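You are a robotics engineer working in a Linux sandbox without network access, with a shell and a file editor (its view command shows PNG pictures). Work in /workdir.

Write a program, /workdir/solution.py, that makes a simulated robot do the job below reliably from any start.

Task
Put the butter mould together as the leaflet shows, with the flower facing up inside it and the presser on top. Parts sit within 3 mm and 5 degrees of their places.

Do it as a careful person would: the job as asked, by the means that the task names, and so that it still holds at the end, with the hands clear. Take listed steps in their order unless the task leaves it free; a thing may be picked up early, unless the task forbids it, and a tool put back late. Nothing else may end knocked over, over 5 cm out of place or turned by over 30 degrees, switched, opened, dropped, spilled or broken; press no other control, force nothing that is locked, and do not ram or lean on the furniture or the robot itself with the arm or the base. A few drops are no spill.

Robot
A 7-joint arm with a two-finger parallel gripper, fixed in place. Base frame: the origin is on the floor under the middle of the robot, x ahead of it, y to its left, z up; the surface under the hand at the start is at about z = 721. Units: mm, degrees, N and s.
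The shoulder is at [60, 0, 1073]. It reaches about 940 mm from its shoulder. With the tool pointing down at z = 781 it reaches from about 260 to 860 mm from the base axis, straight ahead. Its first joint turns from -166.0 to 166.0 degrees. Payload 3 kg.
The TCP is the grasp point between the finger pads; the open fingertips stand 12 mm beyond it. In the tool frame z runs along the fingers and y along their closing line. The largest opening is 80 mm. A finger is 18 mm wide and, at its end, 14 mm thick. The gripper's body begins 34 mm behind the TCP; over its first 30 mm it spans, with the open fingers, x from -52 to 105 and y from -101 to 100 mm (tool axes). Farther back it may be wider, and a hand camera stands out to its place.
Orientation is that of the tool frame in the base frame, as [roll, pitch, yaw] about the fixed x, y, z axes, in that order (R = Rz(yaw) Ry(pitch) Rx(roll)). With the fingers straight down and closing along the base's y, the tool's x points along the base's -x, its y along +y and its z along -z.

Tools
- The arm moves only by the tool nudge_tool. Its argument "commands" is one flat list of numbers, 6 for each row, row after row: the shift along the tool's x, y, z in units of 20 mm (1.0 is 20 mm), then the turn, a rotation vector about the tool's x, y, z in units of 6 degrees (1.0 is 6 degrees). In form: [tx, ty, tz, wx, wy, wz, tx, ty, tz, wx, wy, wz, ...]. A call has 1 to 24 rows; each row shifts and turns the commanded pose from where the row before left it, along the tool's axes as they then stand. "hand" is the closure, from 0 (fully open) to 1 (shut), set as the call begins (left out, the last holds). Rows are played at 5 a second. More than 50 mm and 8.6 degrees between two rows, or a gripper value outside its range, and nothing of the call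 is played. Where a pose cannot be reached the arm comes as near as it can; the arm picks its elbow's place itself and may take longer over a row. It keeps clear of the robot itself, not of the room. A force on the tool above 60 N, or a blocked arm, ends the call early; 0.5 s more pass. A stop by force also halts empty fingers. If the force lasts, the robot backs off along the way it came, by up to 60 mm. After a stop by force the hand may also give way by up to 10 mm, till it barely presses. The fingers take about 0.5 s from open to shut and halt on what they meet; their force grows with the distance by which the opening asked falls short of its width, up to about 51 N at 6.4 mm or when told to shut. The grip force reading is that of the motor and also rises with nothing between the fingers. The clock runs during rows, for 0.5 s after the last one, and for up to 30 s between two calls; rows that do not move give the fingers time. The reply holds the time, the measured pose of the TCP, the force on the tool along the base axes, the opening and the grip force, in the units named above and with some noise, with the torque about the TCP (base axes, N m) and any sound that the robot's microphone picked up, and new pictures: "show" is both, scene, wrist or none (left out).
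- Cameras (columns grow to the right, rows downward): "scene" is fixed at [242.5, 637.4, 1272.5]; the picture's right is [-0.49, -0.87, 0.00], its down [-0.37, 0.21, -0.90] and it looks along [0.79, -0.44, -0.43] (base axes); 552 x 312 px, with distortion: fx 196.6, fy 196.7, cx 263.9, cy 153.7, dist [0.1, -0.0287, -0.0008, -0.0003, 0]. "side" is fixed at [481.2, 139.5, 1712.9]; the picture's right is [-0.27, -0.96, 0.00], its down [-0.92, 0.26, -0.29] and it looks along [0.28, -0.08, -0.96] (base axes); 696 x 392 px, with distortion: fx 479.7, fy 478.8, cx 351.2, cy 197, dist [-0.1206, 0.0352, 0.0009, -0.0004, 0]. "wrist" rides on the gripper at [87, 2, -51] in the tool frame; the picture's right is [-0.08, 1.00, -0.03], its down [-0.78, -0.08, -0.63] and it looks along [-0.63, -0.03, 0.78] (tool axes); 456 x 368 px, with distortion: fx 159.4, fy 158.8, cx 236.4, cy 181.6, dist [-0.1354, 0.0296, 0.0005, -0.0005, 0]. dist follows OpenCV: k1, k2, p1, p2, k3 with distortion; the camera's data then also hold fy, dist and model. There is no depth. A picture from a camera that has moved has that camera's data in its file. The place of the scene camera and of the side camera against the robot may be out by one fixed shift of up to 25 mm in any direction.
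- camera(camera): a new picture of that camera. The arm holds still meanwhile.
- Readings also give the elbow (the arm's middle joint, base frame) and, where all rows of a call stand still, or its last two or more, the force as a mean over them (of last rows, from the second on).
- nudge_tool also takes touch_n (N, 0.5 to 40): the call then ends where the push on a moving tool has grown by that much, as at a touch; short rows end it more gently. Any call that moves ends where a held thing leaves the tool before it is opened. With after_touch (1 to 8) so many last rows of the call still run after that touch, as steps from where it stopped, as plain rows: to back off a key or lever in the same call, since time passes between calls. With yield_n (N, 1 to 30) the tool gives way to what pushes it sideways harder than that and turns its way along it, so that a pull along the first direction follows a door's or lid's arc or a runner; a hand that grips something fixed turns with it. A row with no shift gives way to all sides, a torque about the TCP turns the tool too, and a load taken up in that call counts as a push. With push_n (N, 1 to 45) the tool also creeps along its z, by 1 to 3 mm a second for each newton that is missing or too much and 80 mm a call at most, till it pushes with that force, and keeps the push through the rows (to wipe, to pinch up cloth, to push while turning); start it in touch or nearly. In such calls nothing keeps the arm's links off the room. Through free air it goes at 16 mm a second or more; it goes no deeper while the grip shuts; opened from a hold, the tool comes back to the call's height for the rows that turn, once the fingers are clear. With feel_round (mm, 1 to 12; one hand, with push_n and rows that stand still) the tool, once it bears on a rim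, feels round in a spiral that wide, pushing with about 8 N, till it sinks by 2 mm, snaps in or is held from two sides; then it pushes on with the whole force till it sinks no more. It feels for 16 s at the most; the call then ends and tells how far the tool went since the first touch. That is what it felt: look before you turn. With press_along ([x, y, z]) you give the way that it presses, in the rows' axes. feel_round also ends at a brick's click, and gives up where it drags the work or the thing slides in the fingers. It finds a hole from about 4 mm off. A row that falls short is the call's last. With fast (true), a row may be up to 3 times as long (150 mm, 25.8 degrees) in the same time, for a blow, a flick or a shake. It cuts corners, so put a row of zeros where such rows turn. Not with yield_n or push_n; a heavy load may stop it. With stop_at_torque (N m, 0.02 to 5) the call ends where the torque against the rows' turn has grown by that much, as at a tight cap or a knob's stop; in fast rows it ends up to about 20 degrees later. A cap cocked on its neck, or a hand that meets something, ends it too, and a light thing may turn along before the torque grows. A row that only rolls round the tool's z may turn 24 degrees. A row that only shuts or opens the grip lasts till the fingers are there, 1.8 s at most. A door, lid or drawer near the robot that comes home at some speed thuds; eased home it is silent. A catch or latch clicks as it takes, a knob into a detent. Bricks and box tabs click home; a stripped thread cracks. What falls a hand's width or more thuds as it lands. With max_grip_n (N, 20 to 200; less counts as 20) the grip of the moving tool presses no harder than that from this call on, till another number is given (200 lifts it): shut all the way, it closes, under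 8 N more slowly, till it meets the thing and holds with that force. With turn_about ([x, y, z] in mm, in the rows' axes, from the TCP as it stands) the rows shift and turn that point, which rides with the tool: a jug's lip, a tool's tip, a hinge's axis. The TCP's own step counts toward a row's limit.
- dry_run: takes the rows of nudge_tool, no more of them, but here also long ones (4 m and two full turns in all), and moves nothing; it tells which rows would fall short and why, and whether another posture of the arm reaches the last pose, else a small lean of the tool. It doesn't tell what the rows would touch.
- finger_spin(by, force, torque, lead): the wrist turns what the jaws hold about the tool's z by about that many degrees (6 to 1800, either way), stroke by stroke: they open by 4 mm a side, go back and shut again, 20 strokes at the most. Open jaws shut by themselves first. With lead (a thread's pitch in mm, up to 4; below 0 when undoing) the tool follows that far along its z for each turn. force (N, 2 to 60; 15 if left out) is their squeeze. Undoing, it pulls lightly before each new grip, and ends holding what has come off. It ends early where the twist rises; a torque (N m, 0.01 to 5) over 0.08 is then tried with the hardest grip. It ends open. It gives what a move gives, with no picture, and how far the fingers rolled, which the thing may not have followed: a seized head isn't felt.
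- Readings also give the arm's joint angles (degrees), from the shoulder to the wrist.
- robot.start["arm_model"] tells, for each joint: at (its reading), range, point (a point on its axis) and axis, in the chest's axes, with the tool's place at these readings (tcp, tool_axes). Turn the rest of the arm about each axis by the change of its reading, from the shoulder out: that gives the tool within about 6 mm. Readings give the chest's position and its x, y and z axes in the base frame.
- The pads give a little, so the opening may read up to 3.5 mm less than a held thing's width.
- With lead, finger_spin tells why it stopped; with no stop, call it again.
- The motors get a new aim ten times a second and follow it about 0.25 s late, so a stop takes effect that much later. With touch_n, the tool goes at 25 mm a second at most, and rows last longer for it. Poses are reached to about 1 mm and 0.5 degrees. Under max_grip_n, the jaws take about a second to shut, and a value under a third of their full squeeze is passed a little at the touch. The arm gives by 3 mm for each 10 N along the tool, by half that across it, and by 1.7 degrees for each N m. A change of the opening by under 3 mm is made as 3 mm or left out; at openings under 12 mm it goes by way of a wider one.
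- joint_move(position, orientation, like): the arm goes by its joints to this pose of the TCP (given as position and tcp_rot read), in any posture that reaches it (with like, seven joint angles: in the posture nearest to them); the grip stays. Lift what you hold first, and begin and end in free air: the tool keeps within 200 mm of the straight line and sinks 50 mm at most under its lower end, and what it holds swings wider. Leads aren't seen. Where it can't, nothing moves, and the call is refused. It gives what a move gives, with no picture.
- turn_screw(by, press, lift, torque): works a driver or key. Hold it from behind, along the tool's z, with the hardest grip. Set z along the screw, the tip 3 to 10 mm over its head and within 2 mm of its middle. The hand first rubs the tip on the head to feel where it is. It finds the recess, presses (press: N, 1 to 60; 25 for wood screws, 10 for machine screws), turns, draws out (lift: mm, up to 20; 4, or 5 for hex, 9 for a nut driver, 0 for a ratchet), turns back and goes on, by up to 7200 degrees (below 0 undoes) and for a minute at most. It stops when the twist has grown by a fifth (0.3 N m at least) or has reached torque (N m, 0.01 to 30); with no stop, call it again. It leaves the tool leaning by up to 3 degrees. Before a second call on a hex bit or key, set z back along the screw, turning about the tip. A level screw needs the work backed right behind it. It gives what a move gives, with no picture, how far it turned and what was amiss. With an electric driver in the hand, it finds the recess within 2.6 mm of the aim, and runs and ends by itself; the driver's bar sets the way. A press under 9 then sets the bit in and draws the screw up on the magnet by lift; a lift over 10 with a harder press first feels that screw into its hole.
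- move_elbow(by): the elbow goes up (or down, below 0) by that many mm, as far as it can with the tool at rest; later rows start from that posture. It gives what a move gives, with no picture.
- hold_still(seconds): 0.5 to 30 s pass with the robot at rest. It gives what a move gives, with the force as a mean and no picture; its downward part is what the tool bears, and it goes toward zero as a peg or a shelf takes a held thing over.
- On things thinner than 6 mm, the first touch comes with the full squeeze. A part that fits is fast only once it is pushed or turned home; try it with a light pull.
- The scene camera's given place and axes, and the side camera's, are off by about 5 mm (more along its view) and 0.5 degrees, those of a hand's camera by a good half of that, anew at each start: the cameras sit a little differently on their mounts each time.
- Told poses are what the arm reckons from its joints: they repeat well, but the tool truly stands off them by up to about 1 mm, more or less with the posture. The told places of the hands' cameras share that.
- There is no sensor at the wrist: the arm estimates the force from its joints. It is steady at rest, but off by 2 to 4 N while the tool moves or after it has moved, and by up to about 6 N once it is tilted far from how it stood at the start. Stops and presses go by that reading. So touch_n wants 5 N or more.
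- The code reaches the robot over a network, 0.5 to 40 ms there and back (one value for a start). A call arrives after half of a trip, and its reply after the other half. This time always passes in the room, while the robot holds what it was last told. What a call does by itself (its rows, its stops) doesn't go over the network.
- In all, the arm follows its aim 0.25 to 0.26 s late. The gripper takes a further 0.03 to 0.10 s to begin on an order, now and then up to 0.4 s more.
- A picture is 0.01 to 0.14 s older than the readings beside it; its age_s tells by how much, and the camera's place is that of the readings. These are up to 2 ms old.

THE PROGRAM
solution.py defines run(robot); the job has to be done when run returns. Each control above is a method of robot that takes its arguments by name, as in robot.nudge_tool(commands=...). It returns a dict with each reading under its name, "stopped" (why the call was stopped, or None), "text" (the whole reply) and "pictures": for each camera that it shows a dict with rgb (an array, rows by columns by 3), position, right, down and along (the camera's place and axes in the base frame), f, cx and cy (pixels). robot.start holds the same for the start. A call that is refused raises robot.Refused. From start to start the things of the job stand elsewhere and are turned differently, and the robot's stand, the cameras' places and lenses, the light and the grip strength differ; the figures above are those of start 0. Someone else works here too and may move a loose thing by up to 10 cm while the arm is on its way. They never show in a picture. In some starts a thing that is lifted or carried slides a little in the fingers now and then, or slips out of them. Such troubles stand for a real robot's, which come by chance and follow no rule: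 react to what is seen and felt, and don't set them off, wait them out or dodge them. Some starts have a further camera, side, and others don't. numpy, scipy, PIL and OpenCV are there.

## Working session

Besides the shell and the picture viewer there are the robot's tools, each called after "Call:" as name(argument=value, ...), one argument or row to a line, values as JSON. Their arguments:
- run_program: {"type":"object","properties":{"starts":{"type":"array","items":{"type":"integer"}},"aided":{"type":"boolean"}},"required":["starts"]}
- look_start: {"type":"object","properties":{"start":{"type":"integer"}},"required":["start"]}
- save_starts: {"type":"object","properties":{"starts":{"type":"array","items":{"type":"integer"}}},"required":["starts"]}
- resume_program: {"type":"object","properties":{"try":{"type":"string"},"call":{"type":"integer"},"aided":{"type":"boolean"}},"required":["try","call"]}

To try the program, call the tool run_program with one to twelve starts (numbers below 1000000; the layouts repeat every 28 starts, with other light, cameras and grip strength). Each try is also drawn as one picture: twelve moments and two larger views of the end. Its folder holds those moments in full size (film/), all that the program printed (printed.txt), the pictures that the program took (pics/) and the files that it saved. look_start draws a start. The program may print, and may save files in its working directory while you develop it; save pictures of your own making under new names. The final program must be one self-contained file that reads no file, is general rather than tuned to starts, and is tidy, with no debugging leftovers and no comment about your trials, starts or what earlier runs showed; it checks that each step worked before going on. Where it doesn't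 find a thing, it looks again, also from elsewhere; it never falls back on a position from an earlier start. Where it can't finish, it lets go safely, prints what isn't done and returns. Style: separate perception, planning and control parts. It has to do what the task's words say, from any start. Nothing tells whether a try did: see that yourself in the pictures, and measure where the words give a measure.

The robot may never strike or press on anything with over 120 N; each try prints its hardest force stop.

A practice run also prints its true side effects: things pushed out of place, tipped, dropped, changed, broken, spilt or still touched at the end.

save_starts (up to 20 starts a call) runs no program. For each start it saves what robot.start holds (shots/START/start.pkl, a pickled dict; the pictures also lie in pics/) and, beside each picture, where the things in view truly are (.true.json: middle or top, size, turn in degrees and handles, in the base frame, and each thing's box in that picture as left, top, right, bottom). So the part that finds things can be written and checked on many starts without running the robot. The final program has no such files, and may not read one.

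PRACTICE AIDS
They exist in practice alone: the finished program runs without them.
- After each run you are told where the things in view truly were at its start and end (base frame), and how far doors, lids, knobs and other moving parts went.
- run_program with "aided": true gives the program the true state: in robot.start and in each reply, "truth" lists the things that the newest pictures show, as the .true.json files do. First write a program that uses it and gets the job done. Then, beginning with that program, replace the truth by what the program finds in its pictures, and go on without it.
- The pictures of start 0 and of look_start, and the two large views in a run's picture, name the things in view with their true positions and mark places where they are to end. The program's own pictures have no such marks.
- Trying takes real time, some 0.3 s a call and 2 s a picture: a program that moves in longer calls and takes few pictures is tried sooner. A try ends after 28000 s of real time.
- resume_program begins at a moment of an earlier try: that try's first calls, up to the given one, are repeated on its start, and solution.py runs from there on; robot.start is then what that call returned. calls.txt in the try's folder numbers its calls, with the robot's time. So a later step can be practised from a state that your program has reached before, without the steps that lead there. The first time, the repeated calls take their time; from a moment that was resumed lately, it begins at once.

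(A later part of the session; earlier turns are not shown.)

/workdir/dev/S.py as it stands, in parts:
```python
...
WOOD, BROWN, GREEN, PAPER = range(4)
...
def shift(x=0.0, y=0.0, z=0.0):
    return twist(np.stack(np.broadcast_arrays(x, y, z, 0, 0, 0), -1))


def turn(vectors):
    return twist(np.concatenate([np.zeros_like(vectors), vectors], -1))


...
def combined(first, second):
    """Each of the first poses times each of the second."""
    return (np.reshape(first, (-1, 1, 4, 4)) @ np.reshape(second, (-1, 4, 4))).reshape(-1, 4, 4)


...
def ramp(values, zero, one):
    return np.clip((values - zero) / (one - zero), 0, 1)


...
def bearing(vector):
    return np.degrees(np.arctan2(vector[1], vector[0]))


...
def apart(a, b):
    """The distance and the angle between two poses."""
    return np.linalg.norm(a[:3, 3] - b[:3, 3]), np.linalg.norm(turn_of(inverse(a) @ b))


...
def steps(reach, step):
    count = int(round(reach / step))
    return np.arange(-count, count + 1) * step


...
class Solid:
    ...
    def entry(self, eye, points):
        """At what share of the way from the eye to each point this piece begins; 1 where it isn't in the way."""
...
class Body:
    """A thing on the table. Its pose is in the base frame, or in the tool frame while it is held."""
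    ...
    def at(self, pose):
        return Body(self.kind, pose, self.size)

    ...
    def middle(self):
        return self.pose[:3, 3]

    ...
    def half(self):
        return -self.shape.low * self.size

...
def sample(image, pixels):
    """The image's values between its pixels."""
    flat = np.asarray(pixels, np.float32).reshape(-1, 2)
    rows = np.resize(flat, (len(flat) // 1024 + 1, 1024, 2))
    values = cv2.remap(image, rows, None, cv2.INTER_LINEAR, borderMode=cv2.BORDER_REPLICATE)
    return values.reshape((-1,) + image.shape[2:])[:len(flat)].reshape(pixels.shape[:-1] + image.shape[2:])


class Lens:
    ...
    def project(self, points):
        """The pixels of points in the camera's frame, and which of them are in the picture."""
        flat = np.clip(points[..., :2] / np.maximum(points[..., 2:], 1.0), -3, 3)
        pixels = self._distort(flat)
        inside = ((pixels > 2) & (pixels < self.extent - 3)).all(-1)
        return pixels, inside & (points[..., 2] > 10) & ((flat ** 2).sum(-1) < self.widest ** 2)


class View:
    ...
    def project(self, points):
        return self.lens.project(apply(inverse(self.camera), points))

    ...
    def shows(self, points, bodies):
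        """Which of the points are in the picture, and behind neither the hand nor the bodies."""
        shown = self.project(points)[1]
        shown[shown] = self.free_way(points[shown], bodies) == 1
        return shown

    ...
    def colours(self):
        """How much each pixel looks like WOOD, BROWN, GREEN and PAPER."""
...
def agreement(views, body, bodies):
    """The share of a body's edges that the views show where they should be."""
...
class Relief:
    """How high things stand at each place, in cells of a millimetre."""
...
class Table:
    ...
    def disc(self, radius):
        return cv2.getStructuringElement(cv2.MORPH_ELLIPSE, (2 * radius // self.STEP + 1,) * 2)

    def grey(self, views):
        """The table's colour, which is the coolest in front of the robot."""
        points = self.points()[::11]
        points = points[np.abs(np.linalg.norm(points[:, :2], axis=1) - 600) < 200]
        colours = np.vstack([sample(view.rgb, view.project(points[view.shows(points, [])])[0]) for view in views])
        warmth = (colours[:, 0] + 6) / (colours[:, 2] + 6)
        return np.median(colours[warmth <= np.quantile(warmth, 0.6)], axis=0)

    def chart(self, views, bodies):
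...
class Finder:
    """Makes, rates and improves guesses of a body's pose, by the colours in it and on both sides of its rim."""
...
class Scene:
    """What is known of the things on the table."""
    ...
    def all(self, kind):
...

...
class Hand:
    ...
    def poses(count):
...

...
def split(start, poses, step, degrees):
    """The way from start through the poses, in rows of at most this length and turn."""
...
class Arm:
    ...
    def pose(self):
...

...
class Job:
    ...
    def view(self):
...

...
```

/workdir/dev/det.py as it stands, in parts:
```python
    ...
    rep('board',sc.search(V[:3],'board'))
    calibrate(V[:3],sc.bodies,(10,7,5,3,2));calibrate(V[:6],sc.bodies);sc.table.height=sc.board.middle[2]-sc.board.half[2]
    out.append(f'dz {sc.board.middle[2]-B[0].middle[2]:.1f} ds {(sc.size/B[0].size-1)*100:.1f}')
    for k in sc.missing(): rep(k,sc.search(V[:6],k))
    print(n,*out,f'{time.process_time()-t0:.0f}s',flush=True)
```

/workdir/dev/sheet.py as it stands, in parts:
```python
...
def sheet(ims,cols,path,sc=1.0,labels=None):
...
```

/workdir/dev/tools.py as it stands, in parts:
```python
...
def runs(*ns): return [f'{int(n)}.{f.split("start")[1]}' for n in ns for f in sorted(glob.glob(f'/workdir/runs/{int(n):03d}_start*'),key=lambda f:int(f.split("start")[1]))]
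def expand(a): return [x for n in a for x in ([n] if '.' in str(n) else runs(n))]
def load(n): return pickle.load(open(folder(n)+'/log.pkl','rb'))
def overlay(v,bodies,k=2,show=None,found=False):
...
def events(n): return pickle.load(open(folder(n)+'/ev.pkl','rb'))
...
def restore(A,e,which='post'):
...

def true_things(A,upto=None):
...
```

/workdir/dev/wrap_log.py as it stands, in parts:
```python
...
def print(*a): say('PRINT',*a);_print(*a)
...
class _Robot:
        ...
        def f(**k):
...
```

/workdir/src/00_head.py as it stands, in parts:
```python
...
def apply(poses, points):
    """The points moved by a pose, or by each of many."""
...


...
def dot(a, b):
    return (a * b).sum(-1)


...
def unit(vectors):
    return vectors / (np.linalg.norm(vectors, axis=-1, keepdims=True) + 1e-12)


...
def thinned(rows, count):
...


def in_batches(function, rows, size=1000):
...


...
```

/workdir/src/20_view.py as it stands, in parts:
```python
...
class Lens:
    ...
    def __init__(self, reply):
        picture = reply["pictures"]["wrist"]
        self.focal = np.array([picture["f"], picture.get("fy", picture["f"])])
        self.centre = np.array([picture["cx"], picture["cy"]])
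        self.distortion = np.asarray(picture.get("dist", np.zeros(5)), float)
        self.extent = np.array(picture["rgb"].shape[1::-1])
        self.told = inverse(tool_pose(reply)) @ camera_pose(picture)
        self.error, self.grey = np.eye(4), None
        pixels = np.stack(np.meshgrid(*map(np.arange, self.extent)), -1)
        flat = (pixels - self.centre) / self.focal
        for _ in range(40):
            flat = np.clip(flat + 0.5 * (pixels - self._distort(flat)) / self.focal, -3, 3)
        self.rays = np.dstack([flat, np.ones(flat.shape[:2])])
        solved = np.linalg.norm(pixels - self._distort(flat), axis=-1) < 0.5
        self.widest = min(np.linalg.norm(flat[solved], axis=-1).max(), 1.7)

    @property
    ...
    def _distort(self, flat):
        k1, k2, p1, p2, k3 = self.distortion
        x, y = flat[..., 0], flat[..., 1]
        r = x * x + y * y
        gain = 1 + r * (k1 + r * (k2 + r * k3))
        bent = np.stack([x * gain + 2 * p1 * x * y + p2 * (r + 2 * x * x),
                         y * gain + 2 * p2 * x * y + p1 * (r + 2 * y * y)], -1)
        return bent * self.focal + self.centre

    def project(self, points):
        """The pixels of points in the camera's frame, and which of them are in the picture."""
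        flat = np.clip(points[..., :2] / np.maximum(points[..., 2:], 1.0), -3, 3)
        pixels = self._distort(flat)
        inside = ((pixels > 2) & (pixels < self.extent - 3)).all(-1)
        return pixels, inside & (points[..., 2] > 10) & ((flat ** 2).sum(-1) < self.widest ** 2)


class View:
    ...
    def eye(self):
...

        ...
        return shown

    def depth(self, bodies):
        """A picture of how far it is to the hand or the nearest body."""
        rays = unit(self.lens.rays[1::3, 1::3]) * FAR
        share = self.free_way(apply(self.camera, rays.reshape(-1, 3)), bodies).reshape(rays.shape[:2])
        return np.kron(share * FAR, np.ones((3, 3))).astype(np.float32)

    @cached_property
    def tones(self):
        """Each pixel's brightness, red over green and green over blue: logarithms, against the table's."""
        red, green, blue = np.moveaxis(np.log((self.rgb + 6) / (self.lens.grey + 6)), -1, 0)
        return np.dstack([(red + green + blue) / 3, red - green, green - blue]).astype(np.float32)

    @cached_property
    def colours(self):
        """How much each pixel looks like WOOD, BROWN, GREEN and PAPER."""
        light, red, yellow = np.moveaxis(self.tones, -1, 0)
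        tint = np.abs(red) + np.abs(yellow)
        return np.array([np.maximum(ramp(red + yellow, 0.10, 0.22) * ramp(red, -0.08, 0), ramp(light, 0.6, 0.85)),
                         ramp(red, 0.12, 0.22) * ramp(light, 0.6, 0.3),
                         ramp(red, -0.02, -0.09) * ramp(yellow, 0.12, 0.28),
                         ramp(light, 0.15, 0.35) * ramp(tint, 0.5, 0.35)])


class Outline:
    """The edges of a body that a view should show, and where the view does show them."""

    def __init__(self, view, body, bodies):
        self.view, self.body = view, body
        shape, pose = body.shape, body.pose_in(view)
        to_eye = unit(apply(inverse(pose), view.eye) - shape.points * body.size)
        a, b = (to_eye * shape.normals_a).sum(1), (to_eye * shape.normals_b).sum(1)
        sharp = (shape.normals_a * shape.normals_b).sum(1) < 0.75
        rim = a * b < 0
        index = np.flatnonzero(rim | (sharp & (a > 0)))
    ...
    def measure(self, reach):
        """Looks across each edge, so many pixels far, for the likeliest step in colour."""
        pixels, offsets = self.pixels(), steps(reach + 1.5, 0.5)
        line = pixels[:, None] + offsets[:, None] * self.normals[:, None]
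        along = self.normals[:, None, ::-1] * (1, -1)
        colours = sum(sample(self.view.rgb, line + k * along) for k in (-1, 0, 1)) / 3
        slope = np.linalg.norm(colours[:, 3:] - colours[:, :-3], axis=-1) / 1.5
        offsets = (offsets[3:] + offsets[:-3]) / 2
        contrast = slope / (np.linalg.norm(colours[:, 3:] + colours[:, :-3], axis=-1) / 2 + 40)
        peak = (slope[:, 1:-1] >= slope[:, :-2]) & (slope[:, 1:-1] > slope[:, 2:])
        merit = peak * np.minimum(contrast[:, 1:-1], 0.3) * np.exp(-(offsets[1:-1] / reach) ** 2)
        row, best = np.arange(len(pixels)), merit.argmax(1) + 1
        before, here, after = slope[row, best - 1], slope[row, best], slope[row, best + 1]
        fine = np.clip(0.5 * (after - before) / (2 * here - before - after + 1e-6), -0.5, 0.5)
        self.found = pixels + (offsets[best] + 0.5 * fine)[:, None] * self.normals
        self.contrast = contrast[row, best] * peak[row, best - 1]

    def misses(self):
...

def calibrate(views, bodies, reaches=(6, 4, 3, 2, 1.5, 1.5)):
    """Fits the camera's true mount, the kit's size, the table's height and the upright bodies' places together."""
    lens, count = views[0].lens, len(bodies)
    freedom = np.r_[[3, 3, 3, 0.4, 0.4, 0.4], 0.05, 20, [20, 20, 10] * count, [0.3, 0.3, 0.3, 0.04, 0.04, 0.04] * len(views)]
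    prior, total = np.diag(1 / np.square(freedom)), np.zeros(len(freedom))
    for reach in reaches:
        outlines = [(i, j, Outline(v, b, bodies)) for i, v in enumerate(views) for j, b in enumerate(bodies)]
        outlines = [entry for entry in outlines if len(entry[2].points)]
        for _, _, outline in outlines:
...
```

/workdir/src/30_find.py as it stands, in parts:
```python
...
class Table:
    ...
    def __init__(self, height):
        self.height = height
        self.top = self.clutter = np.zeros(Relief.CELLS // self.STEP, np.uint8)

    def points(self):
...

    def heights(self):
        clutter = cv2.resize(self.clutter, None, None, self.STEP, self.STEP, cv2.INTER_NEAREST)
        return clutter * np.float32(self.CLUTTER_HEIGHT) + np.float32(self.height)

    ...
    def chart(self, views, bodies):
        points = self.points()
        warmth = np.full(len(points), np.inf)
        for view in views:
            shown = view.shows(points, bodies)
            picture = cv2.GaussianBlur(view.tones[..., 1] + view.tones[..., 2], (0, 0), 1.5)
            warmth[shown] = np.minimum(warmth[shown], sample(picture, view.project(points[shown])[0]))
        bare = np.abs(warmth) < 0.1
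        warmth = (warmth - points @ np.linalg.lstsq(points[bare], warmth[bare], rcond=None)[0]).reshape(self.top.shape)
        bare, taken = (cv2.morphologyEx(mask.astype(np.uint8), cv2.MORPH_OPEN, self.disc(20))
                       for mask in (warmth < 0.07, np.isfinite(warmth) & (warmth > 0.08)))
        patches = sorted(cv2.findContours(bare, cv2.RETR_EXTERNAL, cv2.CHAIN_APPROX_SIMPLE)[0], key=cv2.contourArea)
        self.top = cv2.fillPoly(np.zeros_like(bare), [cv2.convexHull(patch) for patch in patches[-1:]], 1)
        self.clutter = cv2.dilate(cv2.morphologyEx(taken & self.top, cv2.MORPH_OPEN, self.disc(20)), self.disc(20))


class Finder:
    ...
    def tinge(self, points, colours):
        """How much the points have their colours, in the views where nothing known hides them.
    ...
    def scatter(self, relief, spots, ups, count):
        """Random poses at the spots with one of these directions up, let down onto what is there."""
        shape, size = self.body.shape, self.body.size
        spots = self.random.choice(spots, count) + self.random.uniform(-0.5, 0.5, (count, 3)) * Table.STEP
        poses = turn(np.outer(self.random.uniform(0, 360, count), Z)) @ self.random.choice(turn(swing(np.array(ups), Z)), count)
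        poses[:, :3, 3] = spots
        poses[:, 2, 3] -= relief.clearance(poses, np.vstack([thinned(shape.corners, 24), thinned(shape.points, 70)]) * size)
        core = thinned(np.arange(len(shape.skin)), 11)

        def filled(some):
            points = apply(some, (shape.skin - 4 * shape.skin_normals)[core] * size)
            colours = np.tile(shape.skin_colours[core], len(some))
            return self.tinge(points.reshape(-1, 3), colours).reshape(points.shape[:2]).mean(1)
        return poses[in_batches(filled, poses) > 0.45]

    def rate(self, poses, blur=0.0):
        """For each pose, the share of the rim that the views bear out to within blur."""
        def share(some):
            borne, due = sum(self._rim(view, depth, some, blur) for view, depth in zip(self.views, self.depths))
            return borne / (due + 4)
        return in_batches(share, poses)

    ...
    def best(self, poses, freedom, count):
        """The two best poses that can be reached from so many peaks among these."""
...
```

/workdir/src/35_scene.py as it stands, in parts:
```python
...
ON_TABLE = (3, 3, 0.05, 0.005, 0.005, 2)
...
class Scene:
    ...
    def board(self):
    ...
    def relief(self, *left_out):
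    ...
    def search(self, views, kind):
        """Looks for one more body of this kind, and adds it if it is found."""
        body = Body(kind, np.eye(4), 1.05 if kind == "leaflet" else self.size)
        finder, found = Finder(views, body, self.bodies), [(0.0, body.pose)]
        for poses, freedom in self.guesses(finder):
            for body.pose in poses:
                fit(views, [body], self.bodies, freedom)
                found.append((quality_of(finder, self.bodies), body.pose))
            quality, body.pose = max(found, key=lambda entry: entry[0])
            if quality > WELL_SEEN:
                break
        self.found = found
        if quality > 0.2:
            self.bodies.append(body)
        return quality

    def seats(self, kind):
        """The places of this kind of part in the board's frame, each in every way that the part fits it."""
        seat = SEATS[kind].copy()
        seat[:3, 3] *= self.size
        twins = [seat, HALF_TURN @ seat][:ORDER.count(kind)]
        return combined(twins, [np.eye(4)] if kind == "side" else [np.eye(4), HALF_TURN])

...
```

```bash
cd /workdir && python3 - <<'E'
s=open('src/00_head.py').read()
s=s.replace("    return (a * b).sum(-1)\n",'    return np.einsum("...i,...i", a, b)\n')
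s=s.replace("vectors / (np.linalg.norm(vectors, axis=-1, keepdims=True) + 1e-12)","vectors / (np.sqrt(dot(vectors, vectors))[..., None] + 1e-12)")
open('src/00_head.py','w').write(s)
s=open('src/20_view.py').read()
s=s.replace('''        bent = np.stack([x * gain + 2 * p1 * x * y + p2 * (r + 2 * x * x),
                         y * gain + 2 * p2 * x * y + p1 * (r + 2 * y * y)], -1)
        return bent * self.focal + self.centre
''','''        bent = np.array([x * gain + 2 * p1 * x * y + p2 * (r + 2 * x * x), y * gain + 2 * p2 * x * y + p1 * (r + 2 * y * y)])
        return bent * self.focal[:, None] + self.centre[:, None]
''')
s=s.replace("        x, y = flat[..., 0], flat[..., 1]\n","        x, y = flat\n")
s=s.replace('''        pixels = np.stack(np.meshgrid(*map(np.arange, self.extent)), -1)
        flat = (pixels - self.centre) / self.focal
        for _ in range(40):
            flat = np.clip(flat + 0.5 * (pixels - self._distort(flat)) / self.focal, -3, 3)
        self.rays = np.dstack([flat, np.ones(flat.shape[:2])])
        solved = np.linalg.norm(pixels - self._distort(flat), axis=-1) < 0.5
        self.widest = min(np.linalg.norm(flat[solved], axis=-1).max(), 1.7)
''','''        pixels = np.reshape(np.meshgrid(*map(np.arange, self.extent)), (2, -1))
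        flat = np.zeros(pixels.shape)
        for _ in range(50):
            flat = np.clip(flat + 0.5 * (pixels - self._distort(flat)) / self.focal[:, None], -3, 3)
        self.rays = unit(np.vstack([flat, np.ones(flat.shape[1])]).T).reshape(*self.extent[::-1], 3)
        solved = np.hypot(*(pixels - self._distort(flat))) < 0.5
        self.widest = min(np.hypot(*flat)[solved].max(), 1.7)
''')
s=s.replace('''        flat = np.clip(points[..., :2] / np.maximum(points[..., 2:], 1.0), -3, 3)
        pixels = self._distort(flat)
        inside = ((pixels > 2) & (pixels < self.extent - 3)).all(-1)
        return pixels, inside & (points[..., 2] > 10) & ((flat ** 2).sum(-1) < self.widest ** 2)
''','''        x, y, z = points.reshape(-1, 3).T
        flat = np.clip(np.array([x, y]) / np.maximum(z, 1.0), -3, 3)
        pixels = self._distort(flat)
        inside = ((pixels > 2) & (pixels < self.extent[:, None] - 3)).all(0) & (z > 10) & ((flat ** 2).sum(0) < self.widest ** 2)
        return pixels.T.reshape(points.shape[:-1] + (2,)), inside.reshape(points.shape[:-1])
''')
open('src/20_view.py','w').write(s)
s=open('src/30_find.py').read()
a=s.index("        core = thinned(np.arange(len(shape.skin)), 11)");b=s.index("    def rate(self")
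s=s[:a]+'''        index = self.random.choice(len(shape.skin), 14)
        probes = np.vstack([shape.skin[index] * size + depth * shape.skin_normals[index] for depth in (-4, 2 * self.blur)])

        def standing_out(some):
            tinges = self.tinge(apply(some, probes).reshape(-1, 3), np.tile(shape.skin_colours[index], 2 * len(some)))
            return tinges.reshape(len(some), 2, -1).mean(2) @ (1, -0.7)
        return poses[np.argsort(-in_batches(standing_out, poses))[:500 + count // 30]]

'''+s[b:]
s=s.replace('"""Random poses at the spots with one of these directions up, let down onto what is there."""','"""The likelier of many random poses: at the spots, with one of these directions up, let down onto what is there."""')
open('src/30_find.py','w').write(s)
E
cat > dev/par.sh <<'E'
#!/bin/bash
# par.sh script runs... : runs the script on each try, two at a time
cd /workdir/dev; s=$1; shift
python3 -c "
from tools import *
print('\n'.join(expand(sys.argv[1:])))" "$@" | xargs -P2 -n1 python3 $s 2>&1
E
chmod +x dev/par.sh; timeout 560 dev/par.sh det.py 6 7 8
```

```text
7.1 board 0.67/0.00 [5] dz 4.8 ds -1.1 leafl 0.37/0.37 [183] long  0.69/0.00 side 0.87/0.00 side 0.87/0.00 short 0.77/0.00 end 0.92/0.00 end 0.90/0.00 [3] press 0.85/0.45 plate 0.91/0.69 yoke 0.93/0.71 [3] yoke 0.88/0.71 14s
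6.0 board 0.79/0.49 dz 0.1 ds -0.0 leafl 0.36/0.36 [551] long  0.54/0.54 [20] side 0.61/0.61 [20] side 0.58/0.58 [19] short 0.80/0.00 end 0.94/0.00 end 0.92/0.00 press 0.86/0.57 plate 0.91/0.72 yoke 0.93/0.75 yoke 0.94/0.75 20s
7.3 board 0.77/0.45 [7] dz -3.5 ds 0.3 leafl 0.71/0.00 long  0.74/0.00 side 0.92/0.00 side 0.90/0.00 short 0.81/0.45 end 0.96/0.00 end 0.92/0.00 press 0.87/0.47 plate 0.93/0.72 yoke 0.95/0.71 yoke 0.94/0.71 15s
7.4 board 0.59/0.00 [8] dz -4.4 ds 0.4 leafl 0.53/0.53 [93] long  0.63/0.00 side 0.89/0.00 side 0.89/0.00 short 0.72/0.00 end 0.95/0.00 end 0.91/0.00 press 0.84/0.58 plate 0.81/0.70 yoke 0.94/0.70 yoke 0.92/0.68 16s
7.5 board 0.73/0.00 [3] dz 1.3 ds -0.1 leafl 0.69/0.00 [11] long  0.72/0.00 side 0.89/0.00 side 0.88/0.00 short 0.79/0.00 end 0.93/0.00 end 0.92/0.00 press 0.89/0.58 plate 0.93/0.68 yoke 0.94/0.69 yoke 0.95/0.68 15s
7.7 board 0.74/0.00 [4] dz 0.1 ds 0.1 leafl 0.72/0.72 [26] long  0.71/0.00 side 0.89/0.00 side 0.89/0.00 short 0.76/0.00 end 0.95/0.00 end 0.86/0.00 press 0.87/0.61 plate 0.90/0.70 yoke 0.94/0.74 yoke 0.91/0.74 15s
7.9 board 0.67/0.00 [4] dz -1.6 ds 0.2 leafl 0.66/0.66 [105] long  0.68/0.00 side 0.85/0.00 side 0.84/0.00 short 0.78/0.00 end 0.93/0.00 end 0.91/0.00 press 0.85/0.48 plate 0.88/0.74 yoke 0.94/0.74 yoke 0.93/0.73 15s
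8.8 board 0.73/0.00 [7] dz -5.8 ds 0.4 leafl 0.54/0.00 long  0.71/0.50 side 0.84/0.00 [3] side 0.83/0.00 short 0.50/0.30 [10] end 0.62/0.62 [272] end 0.66/0.66 [263] press 0.61/0.61 [162] plate 0.69/0.69 [400] TILT yoke 0.96/0.65 [3] yoke 0.53/0.53 [419] 17s
8.10 board 0.65/0.43 [3] dz 2.3 ds 0.1 leafl 0.34/0.34 [183] long  0.76/0.00 side 0.88/0.00 side 0.86/0.00 short 0.81/0.00 end 0.95/0.00 end 0.92/0.00 press 0.55/0.55 [744] plate 0.71/0.71 [289] TILT yoke 0.66/0.66 [801] TILT yoke 0.66/0.66 [757] TILT 13s
8.12 board 0.69/0.49 [5] dz 2.3 ds -0.1 leafl 0.56/0.56 [197] long  0.68/0.00 side 0.90/0.00 side 0.90/0.00 short 0.43/0.31 [6] end 0.64/0.64 [3] end 0.66/0.66 [247] press 0.59/0.59 [258] plate 0.66/0.66 [232] TILT yoke 0.96/0.64 yoke 0.93/0.66 17s
8.11 board 0.60/0.51 [7] dz 10.9 ds -1.7 leafl 0.41/0.41 [797] long  0.47/0.00 side 0.59/0.49 [3] side 0.54/0.49 [4] short 0.53/0.00 [7] end 0.61/0.60 [7] end 0.60/0.60 [331] TILT press 0.55/0.54 [3] plate 0.59/0.59 [13] yoke 0.59/0.57 yoke 0.61/0.58 [4] 23s
8.14 board 0.59/0.00 [6] dz -0.1 ds 0.3 leafl 0.46/0.46 [97] long  0.64/0.00 side 0.87/0.00 side 0.84/0.00 short 0.71/0.00 end 0.93/0.00 end 0.90/0.00 press 0.76/0.38 plate 0.88/0.60 yoke 0.93/0.56 yoke 0.90/0.62 14s
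8.13 board 0.61/0.00 [5] dz 0.3 ds 0.0 leafl 0.65/0.00 [7] long  0.74/0.00 side 0.91/0.00 side 0.89/0.00 short 0.80/0.00 end 0.94/0.00 end 0.91/0.00 press 0.88/0.47 plate 0.91/0.76 yoke 0.93/0.82 yoke 0.95/0.66 14s
8.16 board 0.66/0.51 [4] dz -0.1 ds 0.2 leafl 0.59/0.59 [770] long  0.76/0.00 side 0.90/0.00 side 0.88/0.00 short 0.78/0.00 end 0.94/0.00 end 0.93/0.00 press 0.89/0.59 plate 0.91/0.72 yoke 0.92/0.73 yoke 0.95/0.71 16s
8.15 board 0.61/0.00 [6] dz 4.2 ds -0.8 leafl 0.52/0.40 [8] long  0.61/0.00 side 0.81/0.00 side 0.72/0.00 [3] short 0.58/0.00 end 0.69/0.61 end 0.67/0.60 press 0.68/0.45 plate 0.74/0.64 [3] yoke 0.79/0.70 yoke 0.69/0.60 [3] 17s
8.17 board 0.80/0.00 [6] dz 4.7 ds 0.0 leafl 0.68/0.68 [19] long  0.72/0.00 side 0.89/0.00 side 0.89/0.00 short 0.75/0.00 end 0.94/0.00 end 0.92/0.00 press 0.84/0.53 plate 0.88/0.71 yoke 0.94/0.72 yoke 0.94/0.60 14s
8.18 board 0.86/0.00 [3] dz 2.7 ds -0.0 leafl 0.64/0.64 [18] long  0.71/0.00 side 0.90/0.00 side 0.90/0.00 short 0.78/0.00 end 0.94/0.00 end 0.93/0.00 press 0.86/0.49 plate 0.94/0.69 yoke 0.96/0.65 yoke 0.94/0.64 15s
8.19 board 0.54/0.00 [10] dz -0.3 ds 0.1 leafl 0.31/0.31 [503] long  0.74/0.00 side 0.88/0.00 side 0.87/0.00 short 0.83/0.00 end 0.93/0.00 end 0.91/0.00 press 0.84/0.52 plate 0.85/0.69 yoke 0.88/0.69 yoke 0.92/0.63 14s
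```

```bash
cd /workdir/dev && cat > leaf.py <<'E'
from tools import *
ims=[];lab=[]
for n in expand(sys.argv[1:]):
    A,E=load(n),events(n);e=[e for e in E if e['what']=='survey'][0]
    V,B=restore(A,e);lens=V[0].lens
    sc=Scene(lens);lens.grey=sc.table.grey(V[:3]);sc.table.chart(V[:3],[])
    L=[b for b in B if b.kind=='leaflet']
    if not L: continue
    L=L[0];L.pose=L.pose@turn(36*X);f=Finder(V[:6],L,B)
    c=((L.middle[:2]-Relief.CORNER)/5).astype(int)
    print(n,L.size,L.middle[2]-L.half[2]-(B[0].middle[2]-B[0].half[2]),'top',sc.table.top[tuple(c)],'tinge',f.tinge(L.middle[None],PAPER),'rate',f.rate(L.pose[None],14),f.rate(L.pose[None],3),agreement(V[:6],L,B))
    for v in (V[1],V[4]):
        ims+=[overlay(v,B,1,[L]),np.dstack([v.colours[WOOD],v.colours[PAPER],v.colours[PAPER]]).__mul__(255).astype(np.uint8)];lab+=[n,n]
sheet(ims[:16],4,'/workdir/v/a.png',.9,lab)
E
python3 leaf.py 6 8.10 8.16 8.19 7 8.11 8.12 8.13 8.14 8.15 8.17 8.18
```

```text
6.0 1.0225 -0.6690986838138997 top 1 tinge [0.] rate [0.79] [0.75] 0.4897875326129045
8.10 0.975 -1.3803169561249433 top 1 tinge [0.91] rate [0.73] [0.67] 0.5144393346054693
8.16 1.0625 -0.47117213651858947 top 1 tinge [0.91] rate [0.83] [0.8] 0.48372502694548264
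8.19 1.0475 -1.0295482571565344 top 1 tinge [0.91] rate [0.83] [0.77] 0.43497828784185194
7.1 1.065 -3.1896084819369435 top 1 tinge [0.91] rate [0.81] [0.54] 0.36516979052594384
7.4 1.125 -0.25080589133267495 top 1 tinge [0.83] rate [0.86] [0.78] 0.7134114720988504
7.5 0.99 -0.6258920852112624 top 1 tinge [0.91] rate [0.76] [0.74] 0.5219218437749349
7.7 1.135 -0.32096569827490384 top 1 tinge [0.91] rate [0.85] [0.82] 0.6525692980306653
7.9 1.0275 -0.3487071591177937 top 1 tinge [0.91] rate [0.88] [0.88] 0.77697641080656
8.11 1.0825 -0.6152777259218283 top 1 tinge [0.91] rate [0.75] [0.7] 0.6573488141345107
8.12 1.135 -0.8955786402109425 top 1 tinge [0.] rate [0.84] [0.78] 0.47468876978674795
8.13 1.075 -0.1969929891930633 top 1 tinge [0.83] rate [0.72] [0.7] 0.5198245875571261
8.14 0.9775 -0.6292206713513906 top 1 tinge [0.] rate [0.72] [0.68] 0.5482571450676309
8.15 1.01 0.20267126625776655 top 1 tinge [0.83] rate [0.71] [0.73] 0.591165738790483
8.17 1.1225 -0.5715714355889077 top 1 tinge [0.91] rate [0.79] [0.72] 0.48983101277630026
8.18 1.11 -0.9252520438699321 top 1 tinge [0.83] rate [0.76] [0.68] 0.38835508217935066
```

View /workdir/v/a.png

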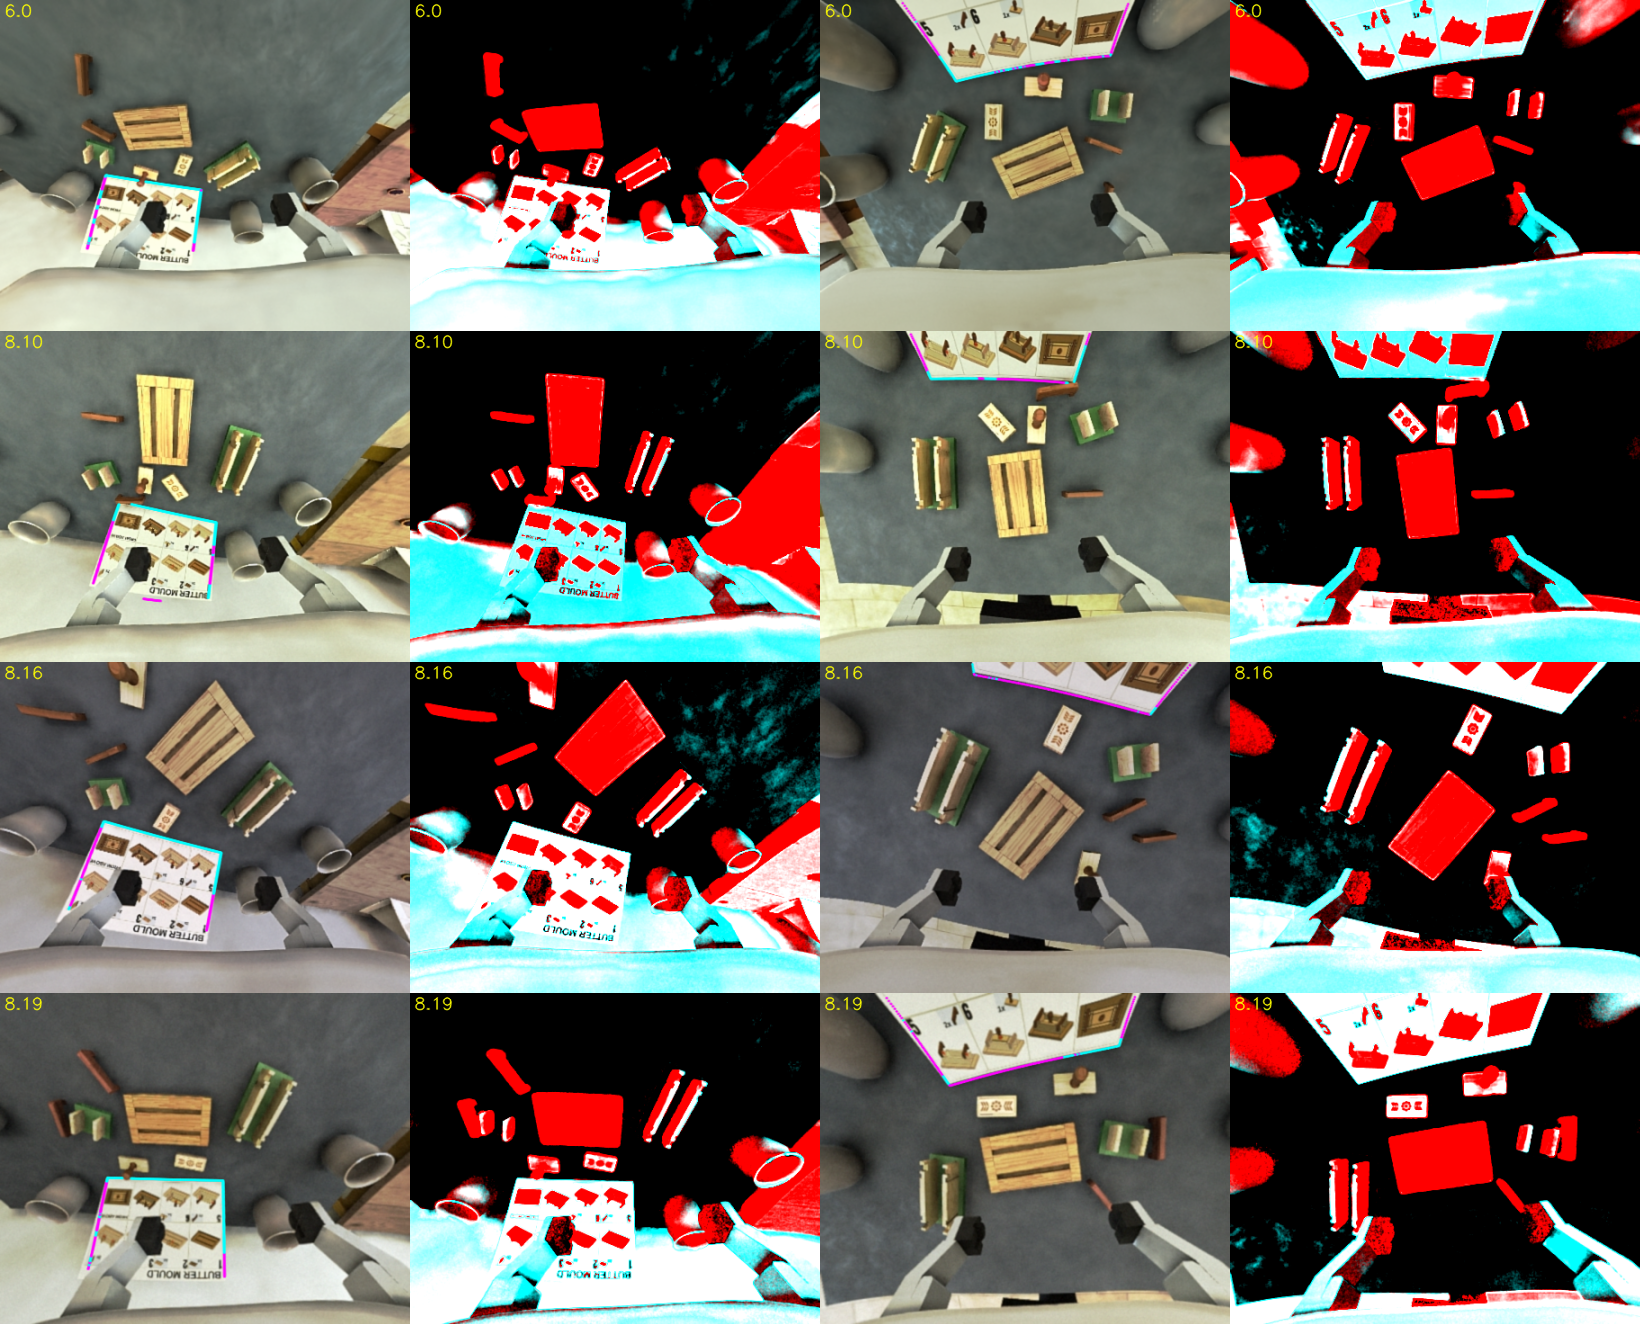

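```bash
cd /workdir/dev && cat > col.py <<'E'
from tools import *
for n in expand(sys.argv[1:]):
    A,E=load(n),events(n);e=[e for e in E if e['what']=='survey'][0]
    V,B=restore(A,e);lens=V[0].lens;sc=Scene(lens);lens.grey=sc.table.grey(V[:3]);out={}
    for b in B:
        if b.kind=='leaflet': b.pose=b.pose@turn(36*X)
    for b in B:
        P=apply(b.pose,b.shape.skin*b.size+.2*b.shape.skin_normals)
        for v in V:
            t=sample(v.tones,v.project(P[v.shows(P,B)])[0]) if v.shows(P,B).any() else np.zeros((0,3));out.setdefault(b.kind,[]).append(t)
    sc.table.height=B[0].middle[2]-B[0].half[2];sc.table.chart(V,B);P=sc.table.points()[cv2.erode(sc.table.clutter,sc.table.disc(30)).ravel()>0]
    out['crock']=[sample(v.tones,v.project(P[v.shows(P,B)])[0]) for v in V if v.shows(P,B).any()]
    f=lambda t:t[:,1]+t[:,2]+.5*np.maximum(t[:,0]-.3,0)
    print(n,*[f"{k[:5]} {np.quantile(f(np.vstack(out[k])),(.5,.9) if k=='crock' else (.1,.5))}" for k in('board','plate','side','end','presser','crock')])
E
./par.sh col.py 6 7 8
```

```text
7.1 board [0.74 0.9 ] plate [0.33 0.63] side [0.55 0.68] end [0.45 0.59] press [0.43 0.79] crock [0.26 0.33]
6.0 board [0.67 0.78] plate [0.46 0.61] side [0.54 0.78] end [0.38 0.51] press [0.51 0.76] crock [0.31 1.01]
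7.3 board [0.7 0.8] plate [0.49 0.64] side [0.5  0.75] end [0.53 0.69] press [0.49 0.72] crock [0.39 0.73]
7.4 board [0.66 0.8 ] plate [0.48 0.69] side [0.51 0.64] end [0.43 0.54] press [0.46 0.73] crock [0.23 0.29]
7.5 board [0.68 0.77] plate [0.35 0.44] side [0.39 0.57] end [0.4  0.52] press [0.46 0.65] crock [0.29 0.96]
7.7 board [0.63 0.74] plate [0.38 0.53] side [0.42 0.57] end [0.44 0.53] press [0.5  0.69] crock [0.2  0.24]
7.9 board [0.6  0.69] plate [0.32 0.5 ] side [0.43 0.64] end [0.39 0.52] press [0.45 0.71] crock [0.2  0.25]
8.8 board [0.58 0.66] plate [0.35 0.47] side [0.33 0.52] end [0.31 0.42] press [0.38 0.59] crock [0.33 0.68]
8.10 board [0.7  0.81] plate [0.38 0.5 ] side [0.42 0.74] end [0.35 0.51] press [0.41 0.64] crock [0.26 1.41]
8.11 board [0.83 0.98] plate [0.56 0.73] side [0.52 0.62] end [0.58 0.74] press [0.58 0.82] crock [0.29 0.74]
8.12 board [0.69 0.83] plate [0.43 0.62] side [0.48 0.63] end [0.4 0.5] press [0.45 0.68] crock [0.21 0.24]
8.13 board [0.68 0.76] plate [0.39 0.52] side [0.46 0.62] end [0.38 0.47] press [0.42 0.61] crock [0.22 0.27]
8.14 board [0.68 0.81] plate [0.46 0.65] side [0.53 0.66] end [0.48 0.59] press [0.52 0.82] crock [0.25 0.3 ]
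8.15 board [0.71 0.82] plate [0.43 0.59] side [0.4  0.53] end [0.46 0.59] press [0.41 0.62] crock [0.19 0.23]
8.16 board [0.58 0.66] plate [0.4  0.58] side [0.42 0.52] end [0.36 0.54] press [0.41 0.63] crock [0.31 0.69]
8.17 board [0.66 0.75] plate [0.44 0.61] side [0.44 0.6 ] end [0.44 0.58] press [0.49 0.72] crock [0.26 0.33]
8.18 board [0.62 0.71] plate [0.32 0.53] side [0.45 0.61] end [0.41 0.52] press [0.43 0.67] crock [0.21 0.25]
8.19 board [0.77 0.9 ] plate [0.38 0.59] side [0.38 0.57] end [0.4 0.5] press [0.4  0.62] crock [0.29 0.75]
```

```bash
cd /workdir && python3 - <<'E'
s=open('src/20_view.py').read()
s=s.replace("np.maximum(ramp(red + yellow, 0.10, 0.22) * ramp(red, -0.08, 0), ramp(light, 0.6, 0.85)),",
 "ramp(red + yellow + glare / 2, 0.21, 0.35) * ramp(red + glare / 2, -0.08, 0),")
s=s.replace("        tint = np.abs(red) + np.abs(yellow)\n","        tint, glare = np.abs(red) + np.abs(yellow), np.maximum(light - 0.3, 0)\n")
s=s.replace('''        """Looks across each edge, so many pixels far, for the likeliest step in colour."""
        pixels, offsets = self.pixels(), steps(reach + 1.5, 0.5)
''','''        """Looks across each edge, so many pixels far, for the likeliest step in colour; if far, for the rim alone."""
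        pixels, offsets, coarse = self.pixels(), steps(reach + 1.5, 0.5), reach > 4
''')
s=s.replace("sample(self.view.rgb, line + k * along)","sample(self.view.masks if coarse else self.view.rgb, line + k * along)")
s=s.replace("        self.contrast = contrast[row, best] * peak[row, best - 1]\n","        self.contrast = contrast[row, best] * peak[row, best - 1] * (self.rim if coarse else 1)\n")
s=s.replace('''

class Outline:''','''
    @cached_property
    def masks(self):
        """A picture of the kit's colours, without grain and shading."""
        return np.dstack(self.colours[[WOOD, GREEN]] * 100 + 50).astype(np.float32)


class Outline:''')
s=s.replace("def calibrate(views, bodies, reaches=(6, 4, 3, 2, 1.5, 1.5)):","def calibrate(views, bodies, reaches):")
open('src/20_view.py','w').write(s)

s=open('src/30_find.py').read()
s=s.replace("        self.top = self.clutter = np.zeros","        self.top = self.bare = self.clutter = np.zeros")
s=s.replace('''    def heights(self):''','''    def covered(self):
        return self.points()[(self.top > self.bare).ravel()]

    def heights(self):''')
s=s.replace('''        bare, taken = (cv2.morphologyEx(mask.astype(np.uint8), cv2.MORPH_OPEN, self.disc(20))
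                       for mask in (warmth < 0.07, np.isfinite(warmth) & (warmth > 0.08)))
        patches = sorted(cv2.findContours(bare, cv2.RETR_EXTERNAL, cv2.CHAIN_APPROX_SIMPLE)[0], key=cv2.contourArea)
        self.top = cv2.fillPoly(np.zeros_like(bare),''','''        self.bare, taken = (cv2.morphologyEx(mask.astype(np.uint8), cv2.MORPH_OPEN, self.disc(20))
                            for mask in (warmth < 0.07, np.isfinite(warmth) & (warmth > 0.08)))
        patches = sorted(cv2.findContours(self.bare, cv2.RETR_EXTERNAL, cv2.CHAIN_APPROX_SIMPLE)[0], key=cv2.contourArea)
        self.top = cv2.fillPoly(np.zeros_like(taken),''')
s=s.replace("picture = cv2.GaussianBlur(view.tones[..., 1] + view.tones[..., 2], (0, 0), 1.5)","light, red, yellow = cv2.split(cv2.GaussianBlur(view.tones, (0, 0), 1.5))\n            picture = red + yellow + np.maximum(light - 0.4, 0) + np.maximum(-0.9 - light, 0)")
open('src/30_find.py','w').write(s)

s=open('src/35_scene.py').read()
s=s.replace('''        body = Body(kind, np.eye(4), 1.05 if kind == "leaflet" else self.size)
''','''        if kind == "leaflet":
            return self.search_leaflet(views)
        body = Body(kind, np.eye(4), self.size)
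''')
s=s.replace('''    def seats(self, kind):''','''    def search_leaflet(self, views):
        """The leaflet has a size of its own, and about faces the robot."""
        spots, found = thinned(self.table.covered(), 900), []
        poses = combined(shift(*spots.T) @ turn(np.outer(bearing(spots.T) - 90, Z)), turn(np.outer(steps(24, 8), Z)))
        for size in (1.05, 0.95, 1.0, 1.1, 1.15):
            body = Body("leaflet", np.eye(4), size)
            finder = Finder(views, body, self.bodies)
            poses[:, 2, 3] = self.table.height + body.half[2]
            poses = finder.best(poses, ON_TABLE, 4)
            found += [(rate, body.at(pose.copy())) for rate, pose in zip(finder.rate(poses, 3), poses)]
        rate, body = max(found, key=lambda entry: entry[0], default=(0, None))
        self.found = [(r, b.pose) for r, b in found]
        if rate > 0.2:
            self.bodies.append(body)
        return rate

    def seats(self, kind):''')
open('src/35_scene.py','w').write(s)
s=open('dev/det.py').read()
s=s.replace("calibrate(V[:3],sc.bodies,(10,7,5,3,2));calibrate(V[:6],sc.bodies);","calibrate(V[:6],sc.bodies,(12,9,7,5,5));calibrate(V,sc.bodies,(9,7,5,5,3,2,2,1.5));")
s=s.replace("    print(n,*out","""    e0=lens.error;calibrate(V,[b for b in sc.bodies if b.kind!='leaflet'],(3,2,1.5,1.5));t=[o[2] for o in true_things(A,e['views'][-1]+1) if o[0]=='board'][0]
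    sc.table.height=sc.board.middle[2]-sc.board.half[2];sc.table.chart(V,sc.bodies)
    out.append(f"| {apart(e0,lens.error)[0]:.1f} dz {sc.table.height-t['foot_top_z'][0]:.1f}")
    h=sc.relief().widened[0][::5,::5]-sc.table.height;im=np.dstack([np.clip(h*2+40*(h>1),0,255),sc.table.top*60,sc.table.bare*120]).astype(np.uint8)[::-1,::-1]
    pickle.dump((im,[(b.kind,b.pose,b.size,False) for b in sc.bodies],lens.error,lens.grey,sc.table.__dict__),open(f'/tmp/det_{n}.pkl','wb'))
    print(n,*out""")
open('dev/det.py','w').write(s)
E
timeout 570 dev/par.sh det.py 6 7 8; cd dev; python3 -c "
from tools import *
N=expand([6,7,8]);sheet([pickle.load(open(f'/tmp/det_{n}.pkl','rb'))[0].copy() for n in N],5,'/workdir/v/a.png',.85,N)"
```

```text
7.1 board 0.68/0.00 [10] dz -2.3 ds -0.8 leafl 0.73/0.71 [6] long  0.69/0.00 side 0.89/0.00 side 0.89/0.00 short 0.77/0.00 end 0.93/0.00 end 0.93/0.00 press 0.88/0.45 plate 0.95/0.69 yoke 0.91/0.72 yoke 0.88/0.72 | 0.7 dz 1.1 18s
6.0 board 0.80/0.58 dz -0.4 ds 0.0 leafl 0.79/0.66 [5] long  0.71/0.30 side 0.89/0.00 side 0.87/0.00 [3] short 0.79/0.00 end 0.95/0.00 end 0.94/0.00 press 0.90/0.53 plate 0.95/0.70 yoke 0.94/0.76 yoke 0.93/0.72 | 0.7 dz -0.0 18s
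7.4 board 0.59/0.00 [8] dz -0.3 ds 0.2 leafl 0.85/0.72 long  0.63/0.00 side 0.90/0.00 side 0.89/0.00 short 0.72/0.00 end 0.96/0.00 end 0.92/0.00 press 0.87/0.42 plate 0.88/0.69 yoke 0.94/0.70 yoke 0.92/0.67 | 0.4 dz 0.6 17s
7.3 board 0.79/0.00 [7] dz 0.0 ds 0.1 leafl 0.79/0.00 long  0.75/0.00 side 0.92/0.00 side 0.91/0.00 short 0.80/0.00 end 0.96/0.00 end 0.94/0.00 press 0.89/0.47 plate 0.95/0.72 yoke 0.95/0.69 yoke 0.94/0.69 | 0.8 dz 1.3 18s
7.5 board 0.74/0.00 [3] dz 0.1 ds 0.0 leafl 0.78/0.69 long  0.72/0.00 side 0.90/0.00 side 0.88/0.00 short 0.79/0.00 end 0.94/0.00 end 0.93/0.00 press 0.91/0.60 plate 0.95/0.68 yoke 0.95/0.68 yoke 0.94/0.71 | 0.7 dz 0.2 18s
7.7 board 0.75/0.00 [4] dz -0.1 ds -0.1 leafl 0.87/0.77 [4] long  0.72/0.00 side 0.89/0.00 side 0.89/0.00 short 0.75/0.00 end 0.96/0.00 end 0.87/0.00 press 0.89/0.49 plate 0.94/0.74 yoke 0.93/0.73 yoke 0.92/0.74 | 0.3 dz 0.3 19s
7.9 board 0.69/0.55 [4] dz -0.3 ds 0.2 leafl 0.92/0.81 [5] long  0.67/0.00 side 0.86/0.00 side 0.87/0.00 short 0.78/0.00 end 0.94/0.00 end 0.93/0.00 press 0.86/0.39 plate 0.91/0.73 yoke 0.94/0.73 yoke 0.95/0.72 | 0.6 dz 0.1 18s
8.8 board 0.76/0.00 [6] dz -0.2 ds 0.2 leafl 0.82/0.00 long  0.71/0.00 side 0.87/0.00 side 0.87/0.00 short 0.78/0.00 end 0.94/0.00 end 0.92/0.00 press 0.90/0.55 plate 0.94/0.69 yoke 0.95/0.70 yoke 0.96/0.70 | 0.8 dz 1.1 19s
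8.10 board 0.66/0.00 [3] dz -0.2 ds 0.2 leafl 0.73/0.63 [9] long  0.75/0.00 side 0.90/0.00 side 0.90/0.00 short 0.82/0.00 end 0.96/0.00 end 0.95/0.00 press 0.87/0.55 plate 0.96/0.80 yoke 0.95/0.85 yoke 0.92/0.85 | 0.6 dz 0.7 17s
8.11 board 0.61/0.00 [6] dz -0.1 ds 0.1 leafl 0.74/0.72 long  0.73/0.00 side 0.89/0.00 side 0.89/0.00 short 0.81/0.00 end 0.95/0.00 end 0.93/0.00 press 0.88/0.49 plate 0.92/0.70 yoke 0.94/0.60 yoke 0.94/0.57 | 0.2 dz 0.3 18s
8.12 board 0.71/0.53 [5] dz -0.4 ds 0.1 leafl 0.85/0.75 [4] long  0.68/0.00 side 0.91/0.00 side 0.91/0.00 short 0.79/0.00 end 0.96/0.00 end 0.95/0.00 press 0.88/0.44 plate 0.83/0.66 yoke 0.96/0.63 yoke 0.93/0.62 | 0.4 dz 0.9 19s
8.13 board 0.62/0.00 [4] dz 0.2 ds 0.1 leafl 0.75/0.67 [3] long  0.74/0.00 side 0.91/0.00 side 0.91/0.00 short 0.80/0.00 end 0.95/0.00 end 0.95/0.00 press 0.89/0.46 plate 0.94/0.73 yoke 0.92/0.83 yoke 0.93/0.68 | 0.5 dz -0.0 17s
8.14 board 0.57/0.42 [6] dz -0.2 ds 0.2 leafl 0.74/0.64 [5] long  0.64/0.00 side 0.88/0.00 side 0.86/0.00 short 0.71/0.00 end 0.94/0.00 end 0.92/0.00 press 0.80/0.38 plate 0.93/0.67 yoke 0.93/0.57 yoke 0.91/0.63 | 0.6 dz -0.3 16s
8.15 board 0.65/0.00 [5] dz -0.2 ds 0.0 leafl 0.69/0.64 [7] long  0.72/0.00 side 0.91/0.00 side 0.91/0.00 short 0.77/0.00 end 0.95/0.00 end 0.95/0.00 press 0.89/0.46 plate 0.97/0.71 yoke 0.96/0.73 yoke 0.95/0.73 | 0.3 dz -0.3 16s
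8.16 board 0.68/0.52 [3] dz -0.3 ds 0.1 leafl 0.77/0.74 [6] long  0.76/0.00 side 0.89/0.00 side 0.89/0.00 short 0.78/0.00 end 0.95/0.00 end 0.93/0.00 press 0.91/0.47 plate 0.94/0.68 yoke 0.95/0.73 yoke 0.94/0.72 | 0.4 dz -0.2 18s
8.17 board 0.85/0.00 [6] dz 0.0 ds 0.3 leafl 0.81/0.67 [3] long  0.71/0.00 side 0.90/0.00 side 0.90/0.00 short 0.74/0.00 end 0.96/0.00 end 0.94/0.00 press 0.87/0.53 plate 0.92/0.71 yoke 0.93/0.75 yoke 0.94/0.68 | 0.8 dz 0.2 17s
8.18 board 0.86/0.00 [4] dz -0.0 ds 0.1 leafl 0.71/0.65 [9] long  0.73/0.00 side 0.90/0.00 side 0.90/0.00 short 0.78/0.00 end 0.96/0.00 end 0.94/0.00 press 0.87/0.49 plate 0.95/0.61 yoke 0.96/0.66 yoke 0.94/0.64 | 0.4 dz 0.2 18s
8.19 board 0.55/0.00 [10] dz -0.2 ds 0.1 leafl 0.77/0.66 long  0.74/0.00 side 0.89/0.00 side 0.88/0.00 short 0.82/0.00 end 0.94/0.00 end 0.93/0.00 press 0.87/0.47 plate 0.89/0.67 yoke 0.92/0.69 yoke 0.87/0.72 | 0.4 dz 0.2 17s
```

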